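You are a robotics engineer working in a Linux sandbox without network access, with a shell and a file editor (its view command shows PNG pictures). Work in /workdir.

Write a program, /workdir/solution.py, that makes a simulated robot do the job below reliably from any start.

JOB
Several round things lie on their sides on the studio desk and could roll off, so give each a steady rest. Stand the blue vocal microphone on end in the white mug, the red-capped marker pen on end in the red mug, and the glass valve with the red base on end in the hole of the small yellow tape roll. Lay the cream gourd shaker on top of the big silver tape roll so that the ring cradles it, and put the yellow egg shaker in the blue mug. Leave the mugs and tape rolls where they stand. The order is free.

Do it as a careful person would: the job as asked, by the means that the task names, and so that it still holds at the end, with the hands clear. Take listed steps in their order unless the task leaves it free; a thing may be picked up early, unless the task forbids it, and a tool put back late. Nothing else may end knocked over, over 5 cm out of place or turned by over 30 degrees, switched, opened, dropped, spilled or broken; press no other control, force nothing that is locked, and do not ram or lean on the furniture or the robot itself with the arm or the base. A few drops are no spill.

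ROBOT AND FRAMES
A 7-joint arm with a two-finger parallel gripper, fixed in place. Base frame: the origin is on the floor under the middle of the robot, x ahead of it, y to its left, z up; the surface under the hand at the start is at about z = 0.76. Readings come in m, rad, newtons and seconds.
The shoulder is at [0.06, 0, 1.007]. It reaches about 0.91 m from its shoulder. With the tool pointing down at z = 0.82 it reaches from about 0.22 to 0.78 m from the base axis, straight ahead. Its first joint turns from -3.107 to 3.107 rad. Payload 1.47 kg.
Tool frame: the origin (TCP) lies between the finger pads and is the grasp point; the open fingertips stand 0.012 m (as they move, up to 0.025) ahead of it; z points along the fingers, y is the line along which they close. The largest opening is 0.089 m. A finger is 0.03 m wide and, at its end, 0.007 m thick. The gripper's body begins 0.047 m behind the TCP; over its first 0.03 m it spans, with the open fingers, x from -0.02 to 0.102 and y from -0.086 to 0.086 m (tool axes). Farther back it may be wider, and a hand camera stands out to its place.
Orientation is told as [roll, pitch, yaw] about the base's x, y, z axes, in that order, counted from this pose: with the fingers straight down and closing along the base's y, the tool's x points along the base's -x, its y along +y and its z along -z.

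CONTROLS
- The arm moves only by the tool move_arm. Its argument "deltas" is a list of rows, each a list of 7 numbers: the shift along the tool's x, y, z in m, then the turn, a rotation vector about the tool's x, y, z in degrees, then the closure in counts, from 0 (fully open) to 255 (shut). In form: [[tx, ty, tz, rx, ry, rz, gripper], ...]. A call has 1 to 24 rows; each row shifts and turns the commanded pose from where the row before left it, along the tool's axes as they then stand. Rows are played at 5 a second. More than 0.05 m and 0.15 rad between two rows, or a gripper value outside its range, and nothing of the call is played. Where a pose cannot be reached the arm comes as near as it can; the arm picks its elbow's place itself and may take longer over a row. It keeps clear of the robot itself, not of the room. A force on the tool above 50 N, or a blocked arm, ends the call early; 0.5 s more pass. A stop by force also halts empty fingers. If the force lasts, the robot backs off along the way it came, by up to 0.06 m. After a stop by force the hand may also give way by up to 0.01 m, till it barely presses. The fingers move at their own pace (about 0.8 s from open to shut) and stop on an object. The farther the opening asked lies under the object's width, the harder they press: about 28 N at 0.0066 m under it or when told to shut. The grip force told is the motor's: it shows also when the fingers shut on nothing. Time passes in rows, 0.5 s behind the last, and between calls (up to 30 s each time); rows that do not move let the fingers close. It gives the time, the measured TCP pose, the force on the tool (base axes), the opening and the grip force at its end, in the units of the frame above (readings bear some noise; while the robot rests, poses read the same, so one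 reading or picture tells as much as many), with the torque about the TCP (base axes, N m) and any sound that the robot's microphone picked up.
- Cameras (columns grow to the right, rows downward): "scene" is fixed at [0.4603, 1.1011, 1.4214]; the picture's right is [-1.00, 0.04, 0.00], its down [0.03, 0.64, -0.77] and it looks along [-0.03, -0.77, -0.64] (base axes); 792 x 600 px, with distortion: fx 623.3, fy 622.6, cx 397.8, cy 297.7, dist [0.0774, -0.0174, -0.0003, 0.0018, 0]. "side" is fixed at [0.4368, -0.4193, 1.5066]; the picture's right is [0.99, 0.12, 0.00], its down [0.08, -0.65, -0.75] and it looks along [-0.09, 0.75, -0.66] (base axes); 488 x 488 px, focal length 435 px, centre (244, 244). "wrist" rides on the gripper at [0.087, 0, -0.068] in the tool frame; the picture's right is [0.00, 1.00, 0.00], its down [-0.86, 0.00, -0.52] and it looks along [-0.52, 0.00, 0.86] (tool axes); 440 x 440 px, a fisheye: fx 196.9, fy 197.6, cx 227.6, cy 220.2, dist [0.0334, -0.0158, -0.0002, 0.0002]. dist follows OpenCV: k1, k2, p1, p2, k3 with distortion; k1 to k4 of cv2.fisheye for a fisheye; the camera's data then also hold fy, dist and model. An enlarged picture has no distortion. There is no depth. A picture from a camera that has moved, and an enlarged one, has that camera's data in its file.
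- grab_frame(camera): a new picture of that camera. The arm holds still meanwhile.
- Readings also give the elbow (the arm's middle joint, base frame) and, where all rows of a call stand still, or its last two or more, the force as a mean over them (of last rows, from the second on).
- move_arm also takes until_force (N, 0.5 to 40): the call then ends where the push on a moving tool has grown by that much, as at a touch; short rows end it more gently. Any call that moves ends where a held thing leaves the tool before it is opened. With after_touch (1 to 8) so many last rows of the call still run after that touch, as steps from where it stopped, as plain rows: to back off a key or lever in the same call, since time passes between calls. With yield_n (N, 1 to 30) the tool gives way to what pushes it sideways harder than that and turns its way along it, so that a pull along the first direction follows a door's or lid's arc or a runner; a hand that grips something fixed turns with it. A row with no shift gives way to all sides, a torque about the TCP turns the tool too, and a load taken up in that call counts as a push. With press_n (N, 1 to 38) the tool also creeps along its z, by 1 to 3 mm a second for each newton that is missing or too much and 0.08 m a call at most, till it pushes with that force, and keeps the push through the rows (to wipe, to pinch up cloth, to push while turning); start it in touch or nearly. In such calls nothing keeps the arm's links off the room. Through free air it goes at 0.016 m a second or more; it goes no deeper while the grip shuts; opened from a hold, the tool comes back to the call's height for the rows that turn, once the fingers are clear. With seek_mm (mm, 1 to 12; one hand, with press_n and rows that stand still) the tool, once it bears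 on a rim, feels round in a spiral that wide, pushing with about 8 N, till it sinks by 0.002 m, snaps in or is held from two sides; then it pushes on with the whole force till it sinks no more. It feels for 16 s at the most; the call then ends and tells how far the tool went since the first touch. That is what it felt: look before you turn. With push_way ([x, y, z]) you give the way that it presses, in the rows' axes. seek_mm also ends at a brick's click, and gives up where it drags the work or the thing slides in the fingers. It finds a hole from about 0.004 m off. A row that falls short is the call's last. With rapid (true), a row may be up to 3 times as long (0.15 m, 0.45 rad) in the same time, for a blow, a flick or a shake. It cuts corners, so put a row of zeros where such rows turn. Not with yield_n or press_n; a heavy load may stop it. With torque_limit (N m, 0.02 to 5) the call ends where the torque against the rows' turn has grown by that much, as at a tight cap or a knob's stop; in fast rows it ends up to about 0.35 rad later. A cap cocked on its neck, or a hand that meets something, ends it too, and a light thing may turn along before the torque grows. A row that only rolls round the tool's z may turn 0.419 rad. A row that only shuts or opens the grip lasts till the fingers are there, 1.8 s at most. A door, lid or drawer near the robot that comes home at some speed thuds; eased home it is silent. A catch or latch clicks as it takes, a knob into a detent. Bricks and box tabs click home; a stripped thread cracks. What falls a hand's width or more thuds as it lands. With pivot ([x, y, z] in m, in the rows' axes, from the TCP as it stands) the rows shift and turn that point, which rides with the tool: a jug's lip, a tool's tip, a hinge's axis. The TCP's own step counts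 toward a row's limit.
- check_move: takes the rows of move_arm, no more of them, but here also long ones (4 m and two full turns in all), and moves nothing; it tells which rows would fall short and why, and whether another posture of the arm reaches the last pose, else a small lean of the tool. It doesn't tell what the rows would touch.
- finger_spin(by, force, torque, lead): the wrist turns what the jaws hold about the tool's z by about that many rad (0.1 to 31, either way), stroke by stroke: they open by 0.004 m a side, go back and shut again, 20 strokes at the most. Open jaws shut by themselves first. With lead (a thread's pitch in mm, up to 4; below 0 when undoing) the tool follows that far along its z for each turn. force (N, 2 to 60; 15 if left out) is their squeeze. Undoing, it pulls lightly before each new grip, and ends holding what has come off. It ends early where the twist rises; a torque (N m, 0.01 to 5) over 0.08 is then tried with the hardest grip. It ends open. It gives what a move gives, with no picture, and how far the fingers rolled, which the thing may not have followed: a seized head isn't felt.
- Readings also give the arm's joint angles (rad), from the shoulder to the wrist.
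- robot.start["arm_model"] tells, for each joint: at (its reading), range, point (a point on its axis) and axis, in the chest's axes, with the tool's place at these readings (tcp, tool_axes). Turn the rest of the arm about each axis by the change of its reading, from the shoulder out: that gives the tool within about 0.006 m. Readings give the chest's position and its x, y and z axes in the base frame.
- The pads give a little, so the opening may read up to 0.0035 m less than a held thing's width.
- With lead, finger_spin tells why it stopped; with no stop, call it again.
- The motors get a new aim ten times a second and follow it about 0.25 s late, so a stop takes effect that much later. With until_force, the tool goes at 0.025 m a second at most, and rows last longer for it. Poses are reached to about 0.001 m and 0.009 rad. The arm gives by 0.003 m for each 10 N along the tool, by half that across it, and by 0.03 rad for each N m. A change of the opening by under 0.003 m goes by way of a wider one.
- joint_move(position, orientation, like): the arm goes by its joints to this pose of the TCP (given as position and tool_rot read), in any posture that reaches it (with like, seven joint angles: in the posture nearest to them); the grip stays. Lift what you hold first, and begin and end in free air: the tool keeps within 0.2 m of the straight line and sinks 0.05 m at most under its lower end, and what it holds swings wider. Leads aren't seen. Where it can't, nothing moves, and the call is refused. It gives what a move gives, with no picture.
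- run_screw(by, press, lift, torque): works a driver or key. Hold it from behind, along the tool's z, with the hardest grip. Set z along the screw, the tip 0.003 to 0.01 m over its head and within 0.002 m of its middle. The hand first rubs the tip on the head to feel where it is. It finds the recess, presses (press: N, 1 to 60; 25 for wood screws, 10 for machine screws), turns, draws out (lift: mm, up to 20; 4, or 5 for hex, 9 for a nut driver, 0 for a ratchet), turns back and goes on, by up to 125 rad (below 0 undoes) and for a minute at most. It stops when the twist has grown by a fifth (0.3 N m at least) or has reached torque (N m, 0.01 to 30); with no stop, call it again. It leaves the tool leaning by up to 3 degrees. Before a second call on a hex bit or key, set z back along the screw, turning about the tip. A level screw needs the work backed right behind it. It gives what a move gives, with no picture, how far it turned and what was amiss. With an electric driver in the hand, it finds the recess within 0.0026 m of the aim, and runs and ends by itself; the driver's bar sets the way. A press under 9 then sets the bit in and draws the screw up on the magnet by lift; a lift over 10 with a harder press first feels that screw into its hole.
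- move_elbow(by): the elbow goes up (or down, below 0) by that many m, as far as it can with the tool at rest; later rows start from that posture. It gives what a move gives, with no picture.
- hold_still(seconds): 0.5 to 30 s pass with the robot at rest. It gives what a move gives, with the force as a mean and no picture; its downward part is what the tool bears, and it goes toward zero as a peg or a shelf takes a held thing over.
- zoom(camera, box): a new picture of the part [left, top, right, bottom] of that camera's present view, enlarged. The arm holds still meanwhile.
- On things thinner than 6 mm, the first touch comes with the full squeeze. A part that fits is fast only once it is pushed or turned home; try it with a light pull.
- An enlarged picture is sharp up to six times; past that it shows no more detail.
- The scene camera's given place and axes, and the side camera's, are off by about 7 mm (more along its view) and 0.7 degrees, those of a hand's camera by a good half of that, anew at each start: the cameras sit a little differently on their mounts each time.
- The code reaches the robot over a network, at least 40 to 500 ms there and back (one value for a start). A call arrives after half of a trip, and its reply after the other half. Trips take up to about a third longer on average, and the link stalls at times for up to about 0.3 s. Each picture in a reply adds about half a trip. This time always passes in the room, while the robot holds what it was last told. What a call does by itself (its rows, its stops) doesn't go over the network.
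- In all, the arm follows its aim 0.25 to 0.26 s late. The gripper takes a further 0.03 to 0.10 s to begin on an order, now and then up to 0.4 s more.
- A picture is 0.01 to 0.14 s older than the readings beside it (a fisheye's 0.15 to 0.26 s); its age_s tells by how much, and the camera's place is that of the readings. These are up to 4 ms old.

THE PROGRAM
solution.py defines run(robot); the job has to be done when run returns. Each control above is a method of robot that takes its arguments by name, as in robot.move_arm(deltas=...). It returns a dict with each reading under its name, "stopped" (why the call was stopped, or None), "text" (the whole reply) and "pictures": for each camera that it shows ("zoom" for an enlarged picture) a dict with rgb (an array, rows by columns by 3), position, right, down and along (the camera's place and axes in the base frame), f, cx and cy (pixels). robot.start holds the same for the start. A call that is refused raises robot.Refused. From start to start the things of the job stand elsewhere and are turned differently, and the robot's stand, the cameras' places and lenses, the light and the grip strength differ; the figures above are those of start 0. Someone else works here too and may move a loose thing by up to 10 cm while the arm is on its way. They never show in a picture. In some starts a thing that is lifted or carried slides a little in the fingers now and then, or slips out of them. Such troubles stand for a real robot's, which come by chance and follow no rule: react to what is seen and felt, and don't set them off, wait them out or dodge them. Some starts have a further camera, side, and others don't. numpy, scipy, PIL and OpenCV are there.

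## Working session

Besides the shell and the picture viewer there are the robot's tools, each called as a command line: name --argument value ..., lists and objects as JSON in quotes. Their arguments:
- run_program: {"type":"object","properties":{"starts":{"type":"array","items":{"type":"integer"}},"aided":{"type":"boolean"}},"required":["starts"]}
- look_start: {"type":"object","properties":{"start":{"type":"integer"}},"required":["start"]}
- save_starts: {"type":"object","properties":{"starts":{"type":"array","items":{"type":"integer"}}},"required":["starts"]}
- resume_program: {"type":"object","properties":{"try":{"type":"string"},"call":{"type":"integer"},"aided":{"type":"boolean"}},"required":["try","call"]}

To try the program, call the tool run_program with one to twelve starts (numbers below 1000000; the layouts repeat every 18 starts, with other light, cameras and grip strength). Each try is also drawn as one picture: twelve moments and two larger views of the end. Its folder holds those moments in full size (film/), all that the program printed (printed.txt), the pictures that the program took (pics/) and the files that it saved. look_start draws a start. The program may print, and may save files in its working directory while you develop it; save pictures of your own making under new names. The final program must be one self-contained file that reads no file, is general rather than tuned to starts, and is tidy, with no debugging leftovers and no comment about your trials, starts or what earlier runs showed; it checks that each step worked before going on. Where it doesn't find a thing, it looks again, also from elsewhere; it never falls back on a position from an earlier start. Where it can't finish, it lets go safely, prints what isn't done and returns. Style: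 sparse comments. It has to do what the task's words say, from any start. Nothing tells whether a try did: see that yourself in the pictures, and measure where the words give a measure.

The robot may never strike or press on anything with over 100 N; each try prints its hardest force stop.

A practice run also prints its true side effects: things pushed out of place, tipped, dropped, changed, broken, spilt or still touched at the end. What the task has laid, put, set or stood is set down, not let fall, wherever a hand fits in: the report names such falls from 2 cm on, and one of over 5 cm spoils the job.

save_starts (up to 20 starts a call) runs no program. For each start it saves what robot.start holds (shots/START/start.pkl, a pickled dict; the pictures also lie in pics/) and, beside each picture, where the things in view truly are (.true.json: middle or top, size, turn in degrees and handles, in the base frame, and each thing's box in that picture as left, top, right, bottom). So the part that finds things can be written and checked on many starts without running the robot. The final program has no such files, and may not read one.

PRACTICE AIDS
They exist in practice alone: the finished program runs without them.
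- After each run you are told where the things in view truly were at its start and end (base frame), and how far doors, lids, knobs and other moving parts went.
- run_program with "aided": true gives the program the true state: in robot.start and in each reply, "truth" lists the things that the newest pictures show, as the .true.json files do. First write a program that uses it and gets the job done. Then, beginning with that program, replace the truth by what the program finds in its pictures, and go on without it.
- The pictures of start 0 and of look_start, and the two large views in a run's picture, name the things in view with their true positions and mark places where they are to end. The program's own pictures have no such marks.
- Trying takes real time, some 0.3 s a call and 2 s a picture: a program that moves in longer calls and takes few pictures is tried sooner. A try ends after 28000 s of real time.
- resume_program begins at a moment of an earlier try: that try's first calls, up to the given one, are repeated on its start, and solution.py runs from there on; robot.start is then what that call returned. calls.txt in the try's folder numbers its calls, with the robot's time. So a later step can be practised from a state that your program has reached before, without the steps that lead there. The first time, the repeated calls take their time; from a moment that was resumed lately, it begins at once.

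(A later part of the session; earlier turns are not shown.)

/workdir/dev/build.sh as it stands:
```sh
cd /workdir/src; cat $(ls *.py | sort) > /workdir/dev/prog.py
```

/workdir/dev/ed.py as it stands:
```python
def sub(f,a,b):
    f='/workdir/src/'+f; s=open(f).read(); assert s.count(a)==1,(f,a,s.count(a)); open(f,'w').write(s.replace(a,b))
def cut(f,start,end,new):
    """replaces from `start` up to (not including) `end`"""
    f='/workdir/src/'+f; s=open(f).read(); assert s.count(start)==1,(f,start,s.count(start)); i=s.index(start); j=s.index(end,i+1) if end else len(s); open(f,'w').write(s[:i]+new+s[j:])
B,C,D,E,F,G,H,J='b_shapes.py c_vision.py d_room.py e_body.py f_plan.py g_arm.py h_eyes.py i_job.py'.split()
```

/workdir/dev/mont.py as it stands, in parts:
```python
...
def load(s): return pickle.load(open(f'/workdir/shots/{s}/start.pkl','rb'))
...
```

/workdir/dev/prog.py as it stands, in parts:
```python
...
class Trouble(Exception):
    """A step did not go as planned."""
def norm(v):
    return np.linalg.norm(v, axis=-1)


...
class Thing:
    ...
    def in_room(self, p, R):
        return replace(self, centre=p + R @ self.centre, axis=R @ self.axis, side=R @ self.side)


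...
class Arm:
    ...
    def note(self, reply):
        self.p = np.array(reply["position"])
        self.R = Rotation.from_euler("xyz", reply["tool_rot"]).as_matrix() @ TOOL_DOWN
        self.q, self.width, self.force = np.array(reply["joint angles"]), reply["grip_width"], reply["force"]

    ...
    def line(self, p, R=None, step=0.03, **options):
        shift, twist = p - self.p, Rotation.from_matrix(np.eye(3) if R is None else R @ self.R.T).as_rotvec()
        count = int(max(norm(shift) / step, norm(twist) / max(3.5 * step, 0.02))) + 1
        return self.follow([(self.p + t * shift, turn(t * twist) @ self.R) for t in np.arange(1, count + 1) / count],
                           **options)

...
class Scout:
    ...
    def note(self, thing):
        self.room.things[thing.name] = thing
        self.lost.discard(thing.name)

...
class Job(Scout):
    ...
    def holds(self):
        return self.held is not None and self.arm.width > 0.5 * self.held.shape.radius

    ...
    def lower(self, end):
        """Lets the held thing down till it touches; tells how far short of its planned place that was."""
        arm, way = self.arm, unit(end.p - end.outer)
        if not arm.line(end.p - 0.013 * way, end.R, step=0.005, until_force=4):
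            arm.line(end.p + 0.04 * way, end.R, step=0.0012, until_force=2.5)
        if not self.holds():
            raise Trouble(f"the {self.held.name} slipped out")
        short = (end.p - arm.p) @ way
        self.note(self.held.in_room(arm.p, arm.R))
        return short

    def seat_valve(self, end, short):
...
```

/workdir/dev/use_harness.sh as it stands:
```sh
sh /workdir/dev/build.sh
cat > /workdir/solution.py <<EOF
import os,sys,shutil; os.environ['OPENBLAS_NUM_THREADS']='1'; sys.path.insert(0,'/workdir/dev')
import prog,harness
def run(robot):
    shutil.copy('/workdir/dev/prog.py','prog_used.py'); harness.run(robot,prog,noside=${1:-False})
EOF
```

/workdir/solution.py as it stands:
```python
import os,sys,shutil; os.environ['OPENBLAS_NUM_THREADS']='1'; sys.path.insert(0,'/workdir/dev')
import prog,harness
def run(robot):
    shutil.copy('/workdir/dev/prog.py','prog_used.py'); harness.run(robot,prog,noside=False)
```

run_program --starts '[304,308]' --aided true

```text
start 304: the program ran to its end; ended at 291 s after 212 calls; force stops 0; side effects: none; picture: runs/035_start304/film.png
truly, at the start (base frame, m): gourd shaker middle [0.807, 0.054, 0.795], turned -76.0 degrees; duct tape middle [0.424, 0.112, 0.784], turned -72.0 degrees; egg shaker middle [0.135, 0.383, 0.781], turned -14.0 degrees; mug middle [0.465, 0.692, 0.807], turned 45.0 degrees; marker pen middle [0.364, 0.593, 0.769], turned -119.0 degrees; mug middle [0.327, 0.263, 0.807], turned 34.0 degrees; vocal microphone middle [0.496, 0.583, 0.784], turned 128.0 degrees; mug middle [0.68, 0.259, 0.807], turned -69.0 degrees; amplifier valve middle [0.339, 0.432, 0.775], turned 80.0 degrees; insulating tape middle [0.615, 0.371, 0.769], turned -51.0 degrees
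truly, at the end (base frame, m): gourd shaker middle [0.428, 0.115, 0.841], turned -145.0 degrees; duct tape middle [0.423, 0.111, 0.784], turned -72.0 degrees; egg shaker middle [0.444, 0.678, 0.788], turned -19.0 degrees; mug middle [0.465, 0.692, 0.807], turned 45.0 degrees; marker pen middle [0.31, 0.255, 0.834], turned -80.0 degrees; mug middle [0.327, 0.263, 0.807], turned 34.0 degrees; vocal microphone middle [0.678, 0.271, 0.872], turned 25.0 degrees; mug middle [0.68, 0.259, 0.807], turned -69.0 degrees; amplifier valve middle [0.616, 0.375, 0.807], turned 42.0 degrees; insulating tape middle [0.615, 0.374, 0.769], turned -51.0 degrees
truly, parts that move: desk writing board slides from 0 (shut) to 320 (open) mm: 0 at the start, 0 to 0 on the way, 0 at the end; keyboard c six key turns from 0 (shut) to 2 (open) degrees: -0 at the start, -0 to -0 on the way, -0 at the end; keyboard b five key turns from 0 (shut) to 2 (open) degrees: -0 at the start, -0 to -0 on the way, -0 at the end; keyboard a five key turns from 0 (shut) to 2 (open) degrees: -0 at the start, -0 to -0 on the way, -0 at the end; keyboard a sharp five key turns from 0 (shut) to 2 (open) degrees: -0 at the start, -0 to -0 on the way, -0 at the end; transport remote save button slides from 0 (shut) to 4 (open) mm: -0 at the start, -0 to -0 on the way, -0 at the end; transport remote record button slides from 0 (shut) to 4 (open) mm: -0 at the start, -0 to -0 on the way, -0 at the end; transport remote play button slides from 0 (shut) to 4 (open) mm: -0 at the start, -0 to -0 on the way, -0 at the end
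All five things are at rest.
wall 270s cpu 55s calls 212 rss 244MB

start 308: the program ran to its end; ended at 416 s after 257 calls; force stops 0; side effects: none; picture: runs/035_start308/film.png
truly, at the start (base frame, m): gourd shaker middle [0.385, -0.373, 0.795], turned -82.0 degrees; duct tape middle [0.416, -0.181, 0.784], turned -96.0 degrees; egg shaker middle [0.523, 0.133, 0.781], turned -67.0 degrees; mug middle [0.873, 0.17, 0.807], turned 0.0 degrees; marker pen middle [0.741, 0.177, 0.769], turned 135.0 degrees; mug middle [0.432, 0.011, 0.807], turned -156.0 degrees; vocal microphone middle [0.811, 0.023, 0.784], turned -105.0 degrees; mug middle [0.773, -0.241, 0.807], turned 157.0 degrees; amplifier valve middle [0.407, 0.162, 0.775], turned 163.0 degrees; insulating tape middle [0.652, -0.089, 0.769], turned -167.0 degrees
truly, at the end (base frame, m): gourd shaker middle [0.415, -0.181, 0.843], turned -60.0 degrees; duct tape middle [0.416, -0.181, 0.784], turned -96.0 degrees; egg shaker middle [0.859, 0.17, 0.788], turned -77.0 degrees; mug middle [0.873, 0.17, 0.807], turned 0.0 degrees; marker pen middle [0.444, 0.015, 0.834], turned -130.0 degrees; mug middle [0.432, 0.011, 0.807], turned -156.0 degrees; vocal microphone middle [0.791, -0.25, 0.872], turned 54.0 degrees; mug middle [0.773, -0.241, 0.807], turned 157.0 degrees; amplifier valve middle [0.653, -0.088, 0.807], turned 6.0 degrees; insulating tape middle [0.653, -0.089, 0.769], turned -167.0 degrees
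truly, parts that move: desk writing board slides from 0 (shut) to 320 (open) mm: 0 at the start, 0 to 0 on the way, 0 at the end; keyboard c six key turns from 0 (shut) to 2 (open) degrees: -0 at the start, -0 to -0 on the way, -0 at the end; keyboard b five key turns from 0 (shut) to 2 (open) degrees: -0 at the start, -0 to -0 on the way, -0 at the end; keyboard a five key turns from 0 (shut) to 2 (open) degrees: -0 at the start, -0 to -0 on the way, -0 at the end; keyboard a sharp five key turns from 0 (shut) to 2 (open) degrees: -0 at the start, -0 to -0 on the way, -0 at the end; transport remote save button slides from 0 (shut) to 4 (open) mm: -0 at the start, -0 to -0 on the way, -0 at the end; transport remote record button slides from 0 (shut) to 4 (open) mm: -0 at the start, -0 to -0 on the way, -0 at the end; transport remote play button slides from 0 (shut) to 4 (open) mm: -0 at the start, -0 to -0 on the way, -0 at the end
Trouble: the held thing left the tool; the commanded pose is now the measured one
Trouble: the held thing left the tool; the commanded pose is now the measured one
REFUSED joint_move it found no way there; nothing moved
All five things are at rest.
wall 361s cpu 78s calls 257 rss 240MB
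```

```bash
cd /workdir; for s in 304 308; do grep -A12 "picked gourd" runs/035_start$s/dbg.txt | cut -c1-200; done; grep -B4 -A8 TROUBLE runs/035_start308/dbg.txt | cut -c1-170; cat dev/logs.py | head -30
```

```text
 56   96.7s cpu  24 picked gourd w73.1 [-9.7, -0.0, 9.9]
 61  102.5s cpu  25 carry placings cost1.9 tilt40 to go [1.0, -0.0, -1.0] w73.1 [0.4, 0.4, -0.0, 1.8, -0.2, 1.6, -0.1]
 65  103.7s cpu  26 gauge gourd 0.34 [0.0, 0.31, 0.37] moved [-0.8, 0.3, 2.4] 4.8deg err[-0.0, -1.0, -1.0] yaw 35/-144 elev -4/tilt1 z[0.839, 0.911] w73.1
 65  103.7s cpu  27 find silver roll n3 True 0.29 at [424.0, 111.0] err[0.0, -1.0, -0.0]
 66  107.3s cpu  27 carry placings cost1.3 tilt35 to go [0.0, 0.0, -0.0] w73.1 [0.4, 0.3, -0.0, 1.9, -0.2, 1.5, -0.1]
 68  111.9s cpu  27   stopped: stopped in row 12: the force on the tool changed by as much as was asked; the commanded pose now lies on the row's line, as far along as the tool got [0.2, -0.3, -1.6]
 68  111.9s cpu  27 lower short 1.4 [0.2, -0.3, -1.6] stopped in row 12: the force on the tool changed by as much as was asked; the commanded pose now lies on the row's line, as far along as the tool 
 74  117.7s cpu  27 let go
 78  118.8s cpu  28 at_rest gourd n3 False False 0.17 off[-9.0, -9.0, 79.0] err[-12.0, -13.0, -2.0] yaw -154/-145 elev -2/tilt4 z[0.802, 0.881]
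 84  124.0s cpu  29 at_rest gourd n4 True True 0.67 off[4.0, 3.0, 82.0] err[1.0, -2.0, 1.0] yaw -147/-145 elev -1/tilt4 z[0.802, 0.881]
 86  132.1s cpu  32 choose pen final cost0.0 tilt10 pitch10 s50 w42 [1.1, 0.5, -0.0, 1.8, -0.0, 0.7, 0.0]
 89  133.2s cpu  33 find pen n2 True 0.77 at [365.0, 592.0] err[1.0, -1.0, -0.0] yaw -119/-119 elev -0/tilt0 z[0.76, 0.778]
 93  141.2s cpu  33 picked pen w19.8 [45.1, -0.0, 28.5]
 57  106.5s cpu  27 picked gourd w70.4 [-1.4, -0.0, 4.6]
 59  109.2s cpu  28 travel TROUBLE the held thing left the tool; the commanded pose is now the measured one
 62  115.3s cpu  28 set down here
 66  121.1s cpu  28 recovered
 81  137.7s cpu  32 find gourd n4 True 0.71 at [374.0, -335.0] err[2.0, -1.0, 0.0] yaw 101/-79 elev -0/tilt45 z[0.745, 0.845]
 81  137.7s cpu  34 examine gourd [371.0, -335.0, 795.0] True 0.71 err[2.0, -1.0, 0.0] yaw 101/-79 elev -0/tilt45 z[0.745, 0.845]
 81  137.7s cpu  34 sought ('gourd',) True
 84  152.3s cpu  38 choose gourd final cost0.1 tilt10 pitch10 s2 w89 [-0.8, -0.0, 0.0, 2.4, -0.2, 0.6, 0.8]
 87  153.5s cpu  39 find gourd n2 True 0.48 at [374.0, -334.0] err[2.0, -0.0, 0.0] yaw 101/-79 elev -0/tilt45 z[0.745, 0.845]
 91  162.7s cpu  39 picked gourd w69.9 [1.6, -0.0, 3.5]
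 95  167.3s cpu  39 carry placings cost0.4 tilt10 to go [1.0, -1.0, 0.0] w69.9 [-0.4, -0.2, -0.0, 2.6, -0.2, 0.6, 0.8]
 99  168.6s cpu  40 gauge gourd 0.49 [0.49, 0.3, 0.52] moved [1.2, -0.3, -1.0] 0.2deg err[1.0, -2.0, 1.0] yaw 120/-60 elev -0/tilt45 z[0.825, 0.924] w69.9
 99  168.6s cpu  40 find silver roll n3 True 0.67 at [417.0, -181.0] err[1.0, 0.0, -0.0]
100  171.4s cpu  40 carry placings cost0.5 tilt10 to go [-0.0, -0.0, -1.0] w69.9 [-0.4, -0.2, -0.0, 2.6, -0.2, 0.6, 0.7]
102  175.9s cpu  40   stopped: stopped in row 10: the force on the tool changed by as much as was asked; the commanded pose now lies on the row's line, as far along as the tool got [-1.0, 1.1, 0.1]
102  175.9s cpu  40 lower short 4.0 [-1.0, 1.1, 0.1] stopped in row 10: the force on the tool changed by as much as was asked; the commanded pose now lies on the row's line, as far along as the tool g
108  182.7s cpu  41 let go
112  183.8s cpu  41 at_rest gourd n3 True True 0.49 off[-0.0, -1.0, 83.0] err[2.0, -1.0, 0.0] yaw 119/-60 elev 1/tilt44 z[0.792, 0.893]
115  197.3s cpu  48 choose pen final cost0.0 tilt30 pitch30 s55 w42 [0.5, 0.7, -0.0, 1.5, -0.6, 0.9, 1.7]
118  198.6s cpu  48 find pen n2 True 0.71 at [741.0, 176.0] err[-0.0, -1.0, -0.0] yaw 134/135 elev -0/tilt0 z[0.76, 0.778]
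124  209.6s cpu  48 picked pen w20.5 [36.5, -0.0, 46.8]
127  215.5s cpu  49 carry placings cost0.4 tilt60 to go [0.0, -0.0, -0.0] w20.2 [0.4, 0.5, -0.0, 1.5, -0.5, 2.1, -0.5]
 46   80.1s cpu  20 at_rest egg n3 True True 0.77 off[4.0, 0.0, 27.0] err[1.0, 0.0, -1.0] yaw -169/-167 elev 0/tilt0 z[0.767, 0.81]
 50   96.5s cpu  27 choose gourd final cost0.6 tilt10 pitch10 s2 w89 [-0.8, 0.1, 0.0, 2.3, -0.2, 0.6, -2.4]
 53   97.7s cpu  27 find gourd n2 True 0.57 at [387.0, -374.0] err[2.0, -1.0, 0.0] yaw 99/-82 elev -0/tilt0 z[0.76, 0.83]
 57  106.5s cpu  27 picked gourd w70.4 [-1.4, -0.0, 4.6]
 59  109.2s cpu  28 travel TROUBLE the held thing left the tool; the commanded pose is now the measured one
 62  115.3s cpu  28 set down here
 66  121.1s cpu  28 recovered
 81  137.7s cpu  32 find gourd n4 True 0.71 at [374.0, -335.0] err[2.0, -1.0, 0.0] yaw 101/-79 elev -0/tilt45 z[0.745, 0.845]
 81  137.7s cpu  34 examine gourd [371.0, -335.0, 795.0] True 0.71 err[2.0, -1.0, 0.0] yaw 101/-79 elev -0/tilt45 z[0.745, 0.845]
 81  137.7s cpu  34 sought ('gourd',) True
 84  152.3s cpu  38 choose gourd final cost0.1 tilt10 pitch10 s2 w89 [-0.8, -0.0, 0.0, 2.4, -0.2, 0.6, 0.8]
 87  153.5s cpu  39 find gourd n2 True 0.48 at [374.0, -334.0] err[2.0, -0.0, 0.0] yaw 101/-79 elev -0/tilt45 z[0.745, 0.845]
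 91  162.7s cpu  39 picked gourd w69.9 [1.6, -0.0, 3.5]
--
144  235.3s cpu  51 at_rest pen n3 True True 0.56 off[-3.0, -3.0, 74.0] err[1.0, -0.0, 0.0] yaw -83/-130 elev 90/tilt90 z[0.767, 0.902]
147  246.2s cpu  55 choose microphone final cost0.3 tilt27 pitch30 s29 w56 [0.1, 0.6, -0.1, 1.7, -0.3, 0.4, 0.6]
150  247.4s cpu  55 find microphone n2 True 0.65 at [810.0, 24.0] err[-1.0, 1.0, -3.0] yaw 165/165 elev 3/tilt0 z[0.759, 0.808]
154  255.8s cpu  55 picked microphone w34.2 [18.8, -0.0, 24.5]
155  258.4s cpu  56 travel TROUBLE the held thing left the tool; the commanded pose is now the measured one
158  264.6s cpu  56 set down here
161  268.3s cpu  56 recovered
174  282.2s cpu  58 find microphone n4 True 0.74 at [802.0, 15.0] err[-2.0, -1.0, -2.0] yaw 172/174 elev 3/tilt36 z[0.749, 0.817]
174  282.2s cpu  61 examine microphone [803.0, 15.0, 781.0] True 0.74 err[-2.0, -1.0, -2.0] yaw 172/174 elev 3/tilt36 z[0.749, 0.817]
174  282.2s cpu  61 sought ('microphone',) True
176  295.9s cpu  65 choose microphone final cost0.0 tilt17 pitch20 s26 w56 [0.0, 0.7, -0.0, 1.5, -0.1, 0.7, 0.2]
179  297.1s cpu  65 find microphone n2 True 0.58 at [803.0, 15.0] err[-1.0, -1.0, -2.0] yaw 172/174 elev 3/tilt36 z[0.749, 0.817]
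183  305.7s cpu  65 picked microphone w33.4 [20.1, -0.0, 19.6]
import sys,pickle,glob,os,cv2,numpy as np,json
sys.path.insert(0,'/workdir/dev')
def rundir(tag): return glob.glob(f'/workdir/runs/{tag}*')[0] if not os.path.isdir(f'/workdir/runs/{tag}') else f'/workdir/runs/{tag}'
def load_log(tag):
    d=rundir(tag); log=pickle.load(open(d+'/log.pkl','rb')); files=sorted(glob.glob(d+'/pics/*.png')); k=0
    for i,(n,a,r) in enumerate(log):
        if isinstance(r,str): continue
        if i==0:
            for c,p in r['pictures'].items(): p['file']=f'{d}/pics/000_{c}.png'
            files=[f for f in files if not os.path.basename(f).startswith('000_')]
        else:
            for c,p in r['pictures'].items(): p['file']=files[k]; k+=1
    return log
def full(r):
    r=dict(r); r['pictures']={c:dict(p,rgb=cv2.imread(p['file'])[...,::-1].copy()) for c,p in r['pictures'].items()}; return r
class End(BaseException): pass
class Replay:
    class Refused(Exception): pass
    def __init__(s,log): s.log=log; s.i=0; s.start=s.last=full(log[0][2])
    def __getattr__(s,name):
        def call(**k):
            s.i+=1
            if s.i>=len(s.log) or s.log[s.i][0]!=name: raise End(f'{s.i} {name}')
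            r=s.log[s.i][2]
            if isinstance(r,str): raise s.Refused(r)
            s.last=full(r); return s.last
        return call
```

```bash
cd /workdir && export OPENBLAS_NUM_THREADS=1 && cat > /tmp/a.py <<'E'
import pickle,glob,numpy as np,collections,re
cnt=collections.Counter()
for d in sorted(glob.glob('/workdir/runs/0[23]*/log.pkl')):
    L=pickle.load(open(d,'rb'))
    for i,(n,a,r) in enumerate(L):
        if not isinstance(r,dict) or i==0: continue
        if n=='move_arm' and a.get('until_force')==4:
            k=len(a['deltas']); prev=next(x[2] for x in L[i-1::-1] if isinstance(x[2],dict) and 'position' in x[2])
            went=np.linalg.norm(np.subtract(r['position'],prev['position'])); asked=sum(np.linalg.norm(x[:3]) for x in a['deltas'])
            cnt['all']+=1
            if r['stopped'] or asked-went>0.003: print(d.split('/')[-2],i,k,f"w{r['grip_width']*1000:.0f} asked {asked*1000:.0f} went {went*1000:.0f} dt {r['clock']-prev['clock']:.1f}",prev['force'],r['force'],str(r['stopped'])[:60])
        if n=='hold_still' and r.get('gripper_force',0)>10 and r['grip_width']>0.01 and r['position'][2]>0.865 and r['grip_width']>0.06:
            f=np.array(r['force'])
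            if np.linalg.norm(f)>2.5: print('  F',d.split('/')[-2],i,f)
print(cnt)
L=pickle.load(open('/workdir/runs/035_start308/log.pkl','rb'))
print([j['range'] for j in L[0][2]['arm_model']['joints']] if 'joints' in L[0][2]['arm_model'] else L[0][2]['arm_model'].keys())
for i in (100,101,102): print(L[i][2]['text'][:420])
E
python3 /tmp/a.py; sed -n 55,70p runs/034_start304/calls.txt | tr '\n' ';'; sed -n 59,70p runs/035_start304/calls.txt | tr '\n' ';'
```

```text
026_start102 134 8 w30 asked 37 went 32 dt 2.8 [0.5, 0.0, -0.3] [-0.4, 0.3, -0.3] stopped in row 8: the force on the tool changed by as much a
026_start130 79 8 w31 asked 37 went 30 dt 2.3 [-0.6, 0.0, -0.6] [-0.2, 0.5, 1.0] stopped in row 8: the force on the tool changed by as much a
028_start135 188 6 w31 asked 26 went 21 dt 2.2 [-0.5, 0.6, 0.0] [-0.2, 0.9, 0.2] stopped in row 6: the force on the tool changed by as much a
  F 028_start150 214 [-0.5  0.  -2.5]
  F 028_start151 62 [-0.1  1.1 -2.4]
031_start203 309 8 w76 asked 37 went 34 dt 2.5 [-0.1, 0.2, -1.8] [-0.8, -0.9, 0.0] stopped in row 8: the force on the tool changed by as much a
Counter({'all': 585})
dict_keys(['at', 'range', 'point', 'axis', 'slides', 'tcp', 'tool_axes'])
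clock: 171.4
position: [0.4152, -0.1781, 0.8775]
tool_rot: [0.003, 0.173, 2.098]
force: [0.3, 0.7, -1.6]
torque: [0.03, 0.03, 0.02]
grip_width: 0.0699
gripper_force: 25.4
joint angles: [-0.433, -0.194, 0.005, 2.569, -0.171, 0.634, 0.747]
elbow: [0.0579, 0.002, 1.3077]
joints allow a turn about the tool's z of: [2.443, -4.363]
chest position: [-0.0001, -0.0, 1.0071]
chest axes: [[1.0, 0.0, 0.0], [0.0, 1.0, 0.0], [0.0,
clock: 173.1
position: [0.4137, -0.1795, 0.8541]
tool_rot: [0.003, 0.171, 2.098]
force: [0.5, -0.5, -1.3]
torque: [-0.01, 0.0, -0.02]
grip_width: 0.0699
gripper_force: 25.7
joint angles: [-0.44, -0.14, 0.003, 2.595, -0.192, 0.553, 0.763]
elbow: [0.0697, -0.0054, 1.3023]
joints allow a turn about the tool's z of: [2.269, -3.84]
chest position: [-0.0001, -0.0, 1.0071]
chest axes: [[1.0, 0.0, 0.0], [0.0, 1.0, 0.0], [0.0
clock: 175.9
position: [0.4142, -0.1793, 0.846]
tool_rot: [0.004, 0.171, 2.091]
force: [-1.0, 1.1, 0.1]
torque: [0.09, 0.02, 0.0]
grip_width: 0.0699
gripper_force: 25.8
joint angles: [-0.443, -0.117, 0.003, 2.601, -0.199, 0.527, 0.778]
elbow: [0.0777, -0.0071, 1.306]
joints allow a turn about the tool's z of: [2.269, -3.84]
chest position: [-0.0001, -0.0, 1.0071]
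chest axes: [[1.0, 0.0, 0.0], [0.0, 1.0, 0.0], [0.0, 0
55 90.5 s joint_move;56 91.9 s joint_move;57 92.7 s move_arm;58 93.8 s hold_still;59 93.9 s grab_frame;60 94.1 s zoom;61 94.4 s zoom;62 96.6 s move_arm;63 98.0 s move_arm;64 99.2 s hold_still;65 99.3 s grab_frame;66 99.5 s grab_frame;67 100.5 s move_arm;68 101.4 s move_arm;69 102.5 s hold_still;70 102.6 s grab_frame;59 100.9 s move_arm;60 101.7 s move_arm;61 102.5 s move_arm;62 103.7 s hold_still;63 103.8 s grab_frame;64 104.0 s zoom;65 104.2 s zoom;66 107.3 s move_arm;67 109.0 s move_arm;68 111.9 s move_arm;69 113.0 s hold_still;70 113.1 s grab_frame;
```

```bash
cd /workdir/dev && python3 - <<'E'
from ed import *
sub(J,'''        if not arm.line(end.p - 0.013 * way, end.R, step=0.005, until_force=4):
            arm.line(end.p + 0.04 * way, end.R, step=0.0012, until_force=2.5)
        if not self.holds():
            raise Trouble(f"the {self.held.name} slipped out")
        short = (end.p - arm.p) @ way
        self.note(self.held.in_room(arm.p, arm.R))
        return short
''','''        for beyond, step, force in ((-0.013, 0.005, 4), (0.04, 0.0012, 2.5)):
            arm.line(end.p + beyond * way, end.R, step=step, until_force=force)
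            if not self.holds():
                raise Trouble(f"the {self.held.name} slipped out")
        self.note(self.held.in_room(arm.p, arm.R))
        return (end.p - arm.p) @ way
''')
E
cd .. && sh dev/use_harness.sh False
```

```text
(no output)
```

run_program --starts '[304,308]'

```text
start 304: the program ran to its end; ended at 315 s after 234 calls; force stops 0; side effects: none; picture: runs/036_start304/film.png
truly, at the start (base frame, m): gourd shaker middle [0.807, 0.054, 0.795], turned -76.0 degrees; duct tape middle [0.424, 0.112, 0.784], turned -72.0 degrees; egg shaker middle [0.135, 0.383, 0.781], turned -14.0 degrees; mug middle [0.465, 0.692, 0.807], turned 45.0 degrees; marker pen middle [0.364, 0.593, 0.769], turned -119.0 degrees; mug middle [0.327, 0.263, 0.807], turned 34.0 degrees; vocal microphone middle [0.496, 0.583, 0.784], turned 128.0 degrees; mug middle [0.68, 0.259, 0.807], turned -69.0 degrees; amplifier valve middle [0.339, 0.432, 0.775], turned 80.0 degrees; insulating tape middle [0.615, 0.371, 0.769], turned -51.0 degrees
truly, at the end (base frame, m): gourd shaker middle [0.426, 0.105, 0.841], turned -71.0 degrees; duct tape middle [0.424, 0.112, 0.784], turned -72.0 degrees; egg shaker middle [0.442, 0.682, 0.788], turned -45.0 degrees; mug middle [0.465, 0.692, 0.807], turned 45.0 degrees; marker pen middle [0.311, 0.256, 0.834], turned -71.0 degrees; mug middle [0.327, 0.263, 0.807], turned 34.0 degrees; vocal microphone middle [0.669, 0.281, 0.872], turned 26.0 degrees; mug middle [0.68, 0.259, 0.807], turned -69.0 degrees; amplifier valve middle [0.614, 0.372, 0.807], turned 43.0 degrees; insulating tape middle [0.615, 0.371, 0.769], turned -51.0 degrees
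truly, parts that move: desk writing board slides from 0 (shut) to 320 (open) mm: 0 at the start, 0 to 0 on the way, 0 at the end; keyboard c six key turns from 0 (shut) to 2 (open) degrees: -0 at the start, -0 to -0 on the way, -0 at the end; keyboard b five key turns from 0 (shut) to 2 (open) degrees: -0 at the start, -0 to -0 on the way, -0 at the end; keyboard a five key turns from 0 (shut) to 2 (open) degrees: -0 at the start, -0 to -0 on the way, -0 at the end; keyboard a sharp five key turns from 0 (shut) to 2 (open) degrees: -0 at the start, -0 to -0 on the way, -0 at the end; transport remote save button slides from 0 (shut) to 4 (open) mm: -0 at the start, -0 to -0 on the way, -0 at the end; transport remote record button slides from 0 (shut) to 4 (open) mm: -0 at the start, -0 to -0 on the way, -0 at the end; transport remote play button slides from 0 (shut) to 4 (open) mm: -0 at the start, -0 to -0 on the way, -0 at the end
Trouble: the held thing left the tool; the commanded pose is now the measured one
All five things are at rest.
wall 272s cpu 52s calls 234 rss 237MB

start 308: the program ran to its end; ended at 375 s after 247 calls; force stops 0; side effects: none; picture: runs/036_start308/film.png
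truly, at the start (base frame, m): gourd shaker middle [0.385, -0.373, 0.795], turned -82.0 degrees; duct tape middle [0.416, -0.181, 0.784], turned -96.0 degrees; egg shaker middle [0.523, 0.133, 0.781], turned -67.0 degrees; mug middle [0.873, 0.17, 0.807], turned 0.0 degrees; marker pen middle [0.741, 0.177, 0.769], turned 135.0 degrees; mug middle [0.432, 0.011, 0.807], turned -156.0 degrees; vocal microphone middle [0.811, 0.023, 0.784], turned -105.0 degrees; mug middle [0.773, -0.241, 0.807], turned 157.0 degrees; amplifier valve middle [0.407, 0.162, 0.775], turned 163.0 degrees; insulating tape middle [0.652, -0.089, 0.769], turned -167.0 degrees
truly, at the end (base frame, m): gourd shaker middle [0.416, -0.18, 0.843], turned -60.0 degrees; duct tape middle [0.416, -0.181, 0.784], turned -96.0 degrees; egg shaker middle [0.856, 0.161, 0.793], turned -107.0 degrees; mug middle [0.873, 0.17, 0.807], turned 0.0 degrees; marker pen middle [0.447, 0.02, 0.834], turned -129.0 degrees; mug middle [0.432, 0.011, 0.807], turned -156.0 degrees; vocal microphone middle [0.795, -0.254, 0.872], turned -126.0 degrees; mug middle [0.773, -0.241, 0.807], turned 157.0 degrees; amplifier valve middle [0.652, -0.089, 0.807], turned 18.0 degrees; insulating tape middle [0.652, -0.089, 0.769], turned -167.0 degrees
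truly, parts that move: desk writing board slides from 0 (shut) to 320 (open) mm: 0 at the start, 0 to 0 on the way, 0 at the end; keyboard c six key turns from 0 (shut) to 2 (open) degrees: -0 at the start, -0 to -0 on the way, -0 at the end; keyboard b five key turns from 0 (shut) to 2 (open) degrees: -0 at the start, -0 to -0 on the way, -0 at the end; keyboard a five key turns from 0 (shut) to 2 (open) degrees: -0 at the start, -0 to -0 on the way, -0 at the end; keyboard a sharp five key turns from 0 (shut) to 2 (open) degrees: -0 at the start, -0 to -0 on the way, -0 at the end; transport remote save button slides from 0 (shut) to 4 (open) mm: -0 at the start, -0 to -0 on the way, -0 at the end; transport remote record button slides from 0 (shut) to 4 (open) mm: -0 at the start, -0 to -0 on the way, -0 at the end; transport remote play button slides from 0 (shut) to 4 (open) mm: -0 at the start, -0 to -0 on the way, -0 at the end
Trouble: the held thing left the tool; the commanded pose is now the measured one
Trouble: the fingers missed the valve
All five things are at rest.
wall 309s cpu 64s calls 247 rss 239MB
```

```bash
cd /workdir; for s in 304 308; do grep -A9 "picked gourd" runs/036_start$s/dbg.txt | cut -c1-220; done
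```

```text
 55   90.2s cpu  22 picked gourd w73.2 [-9.6, -0.0, 11.6]
 56   92.5s cpu  23 travel TROUBLE the held thing left the tool; the commanded pose is now the measured one
 59   99.1s cpu  23 set down here
 62  102.6s cpu  23 recovered
 75  114.3s cpu  25 find gourd n4 True 0.78 at [851.0, 93.0] notruth
 75  114.3s cpu  26 examine gourd [852.0, 93.0, 795.0] True 0.78 notruth
 75  114.3s cpu  26 sought ('gourd',) True
 77  125.3s cpu  29 choose gourd final cost2.2 tilt40 pitch40 s28 w89 [0.3, 0.9, -0.1, 1.3, -0.8, 0.7, 1.5]
 80  126.4s cpu  29 find gourd n2 True 0.76 at [851.0, 94.0] notruth
 85  136.8s cpu  29 picked gourd w70.4 [15.5, 0.0, 25.3]
 89  144.1s cpu  30 carry placings cost0.3 tilt40 to go [-1.0, 0.0, 0.0] w70.4 [0.7, 0.0, -0.0, 2.4, -0.7, 1.2, 2.4]
 93  145.3s cpu  30 gauge gourd 0.47 [0.51, 0.32, 0.0] moved [-3.6, -0.1, 5.9] 1.0deg notruth w70.4
 93  145.3s cpu  31 find silver roll n3 True 0.29 at [424.0, 111.0] notruth
 96  149.8s cpu  31 carry placings cost0.2 tilt41 to go [-0.0, -1.0, 0.0] w70.4 [0.7, 0.0, -0.0, 2.3, -0.7, 1.2, 2.4]
 98  153.1s cpu  31   stopped: stopped in row 5: the force on the tool changed by as much as was asked; the commanded pose now lies on the row's line, as far along as the tool got [0.0, 0.5, 0.3]
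 98  153.1s cpu  31 lower short 9.7 [0.0, 0.5, 0.3] stopped in row 5: the force on the tool changed by as much as was asked; the commanded pose now lies on the row's line, as far along as the tool got
104  158.8s cpu  31 let go
108  159.9s cpu  32 at_rest gourd n3 True True 0.64 off[3.0, -8.0, 82.0] notruth
111  168.8s cpu  34 choose pen final cost0.0 tilt10 pitch10 s50 w42 [1.1, 0.5, -0.0, 1.8, -0.0, 0.7, 0.0]
 57  101.7s cpu  26 picked gourd w70.4 [-0.4, 0.0, 4.6]
 60  106.9s cpu  26 carry placings cost0.4 tilt10 to go [0.0, -0.0, -0.0] w70.4 [-0.4, -0.2, -0.0, 2.6, -0.2, 0.6, -2.4]
 64  108.0s cpu  26 gauge gourd 0.49 [0.42, 0.29, 0.54] moved [0.5, 0.3, -2.0] 0.5deg notruth w70.4
 64  108.0s cpu  26 find silver roll n3 True 0.64 at [417.0, -181.0] notruth
 65  110.6s cpu  27 carry placings cost0.4 tilt10 to go [-0.0, 0.0, -0.0] w70.4 [-0.4, -0.2, -0.0, 2.6, -0.2, 0.6, -2.4]
 67  114.8s cpu  27   stopped: stopped in row 9: the force on the tool changed by as much as was asked; the commanded pose now lies on the row's line, as far along as the tool got [0.4, -0.7, -1.1]
 67  114.8s cpu  27 lower short 4.4 [0.4, -0.7, -1.1] stopped in row 9: the force on the tool changed by as much as was asked; the commanded pose now lies on the row's line, as far along as the tool got
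 73  121.8s cpu  27 let go
 77  123.0s cpu  27 at_rest gourd n3 True True 0.58 off[0.0, 0.0, 84.0] notruth
 80  138.1s cpu  33 choose pen final cost0.0 tilt30 pitch30 s55 w42 [0.5, 0.7, -0.0, 1.5, -0.6, 0.9, 1.7]
```

```bash
cd /workdir && sh dev/build.sh && cp dev/prog.py solution.py && rm -rf v/src_c9b && cp -r src v/src_c9b && md5sum solution.py && awk 'length>120' solution.py
```

```text
00d28862c721223c48049e71df487acc  solution.py
```

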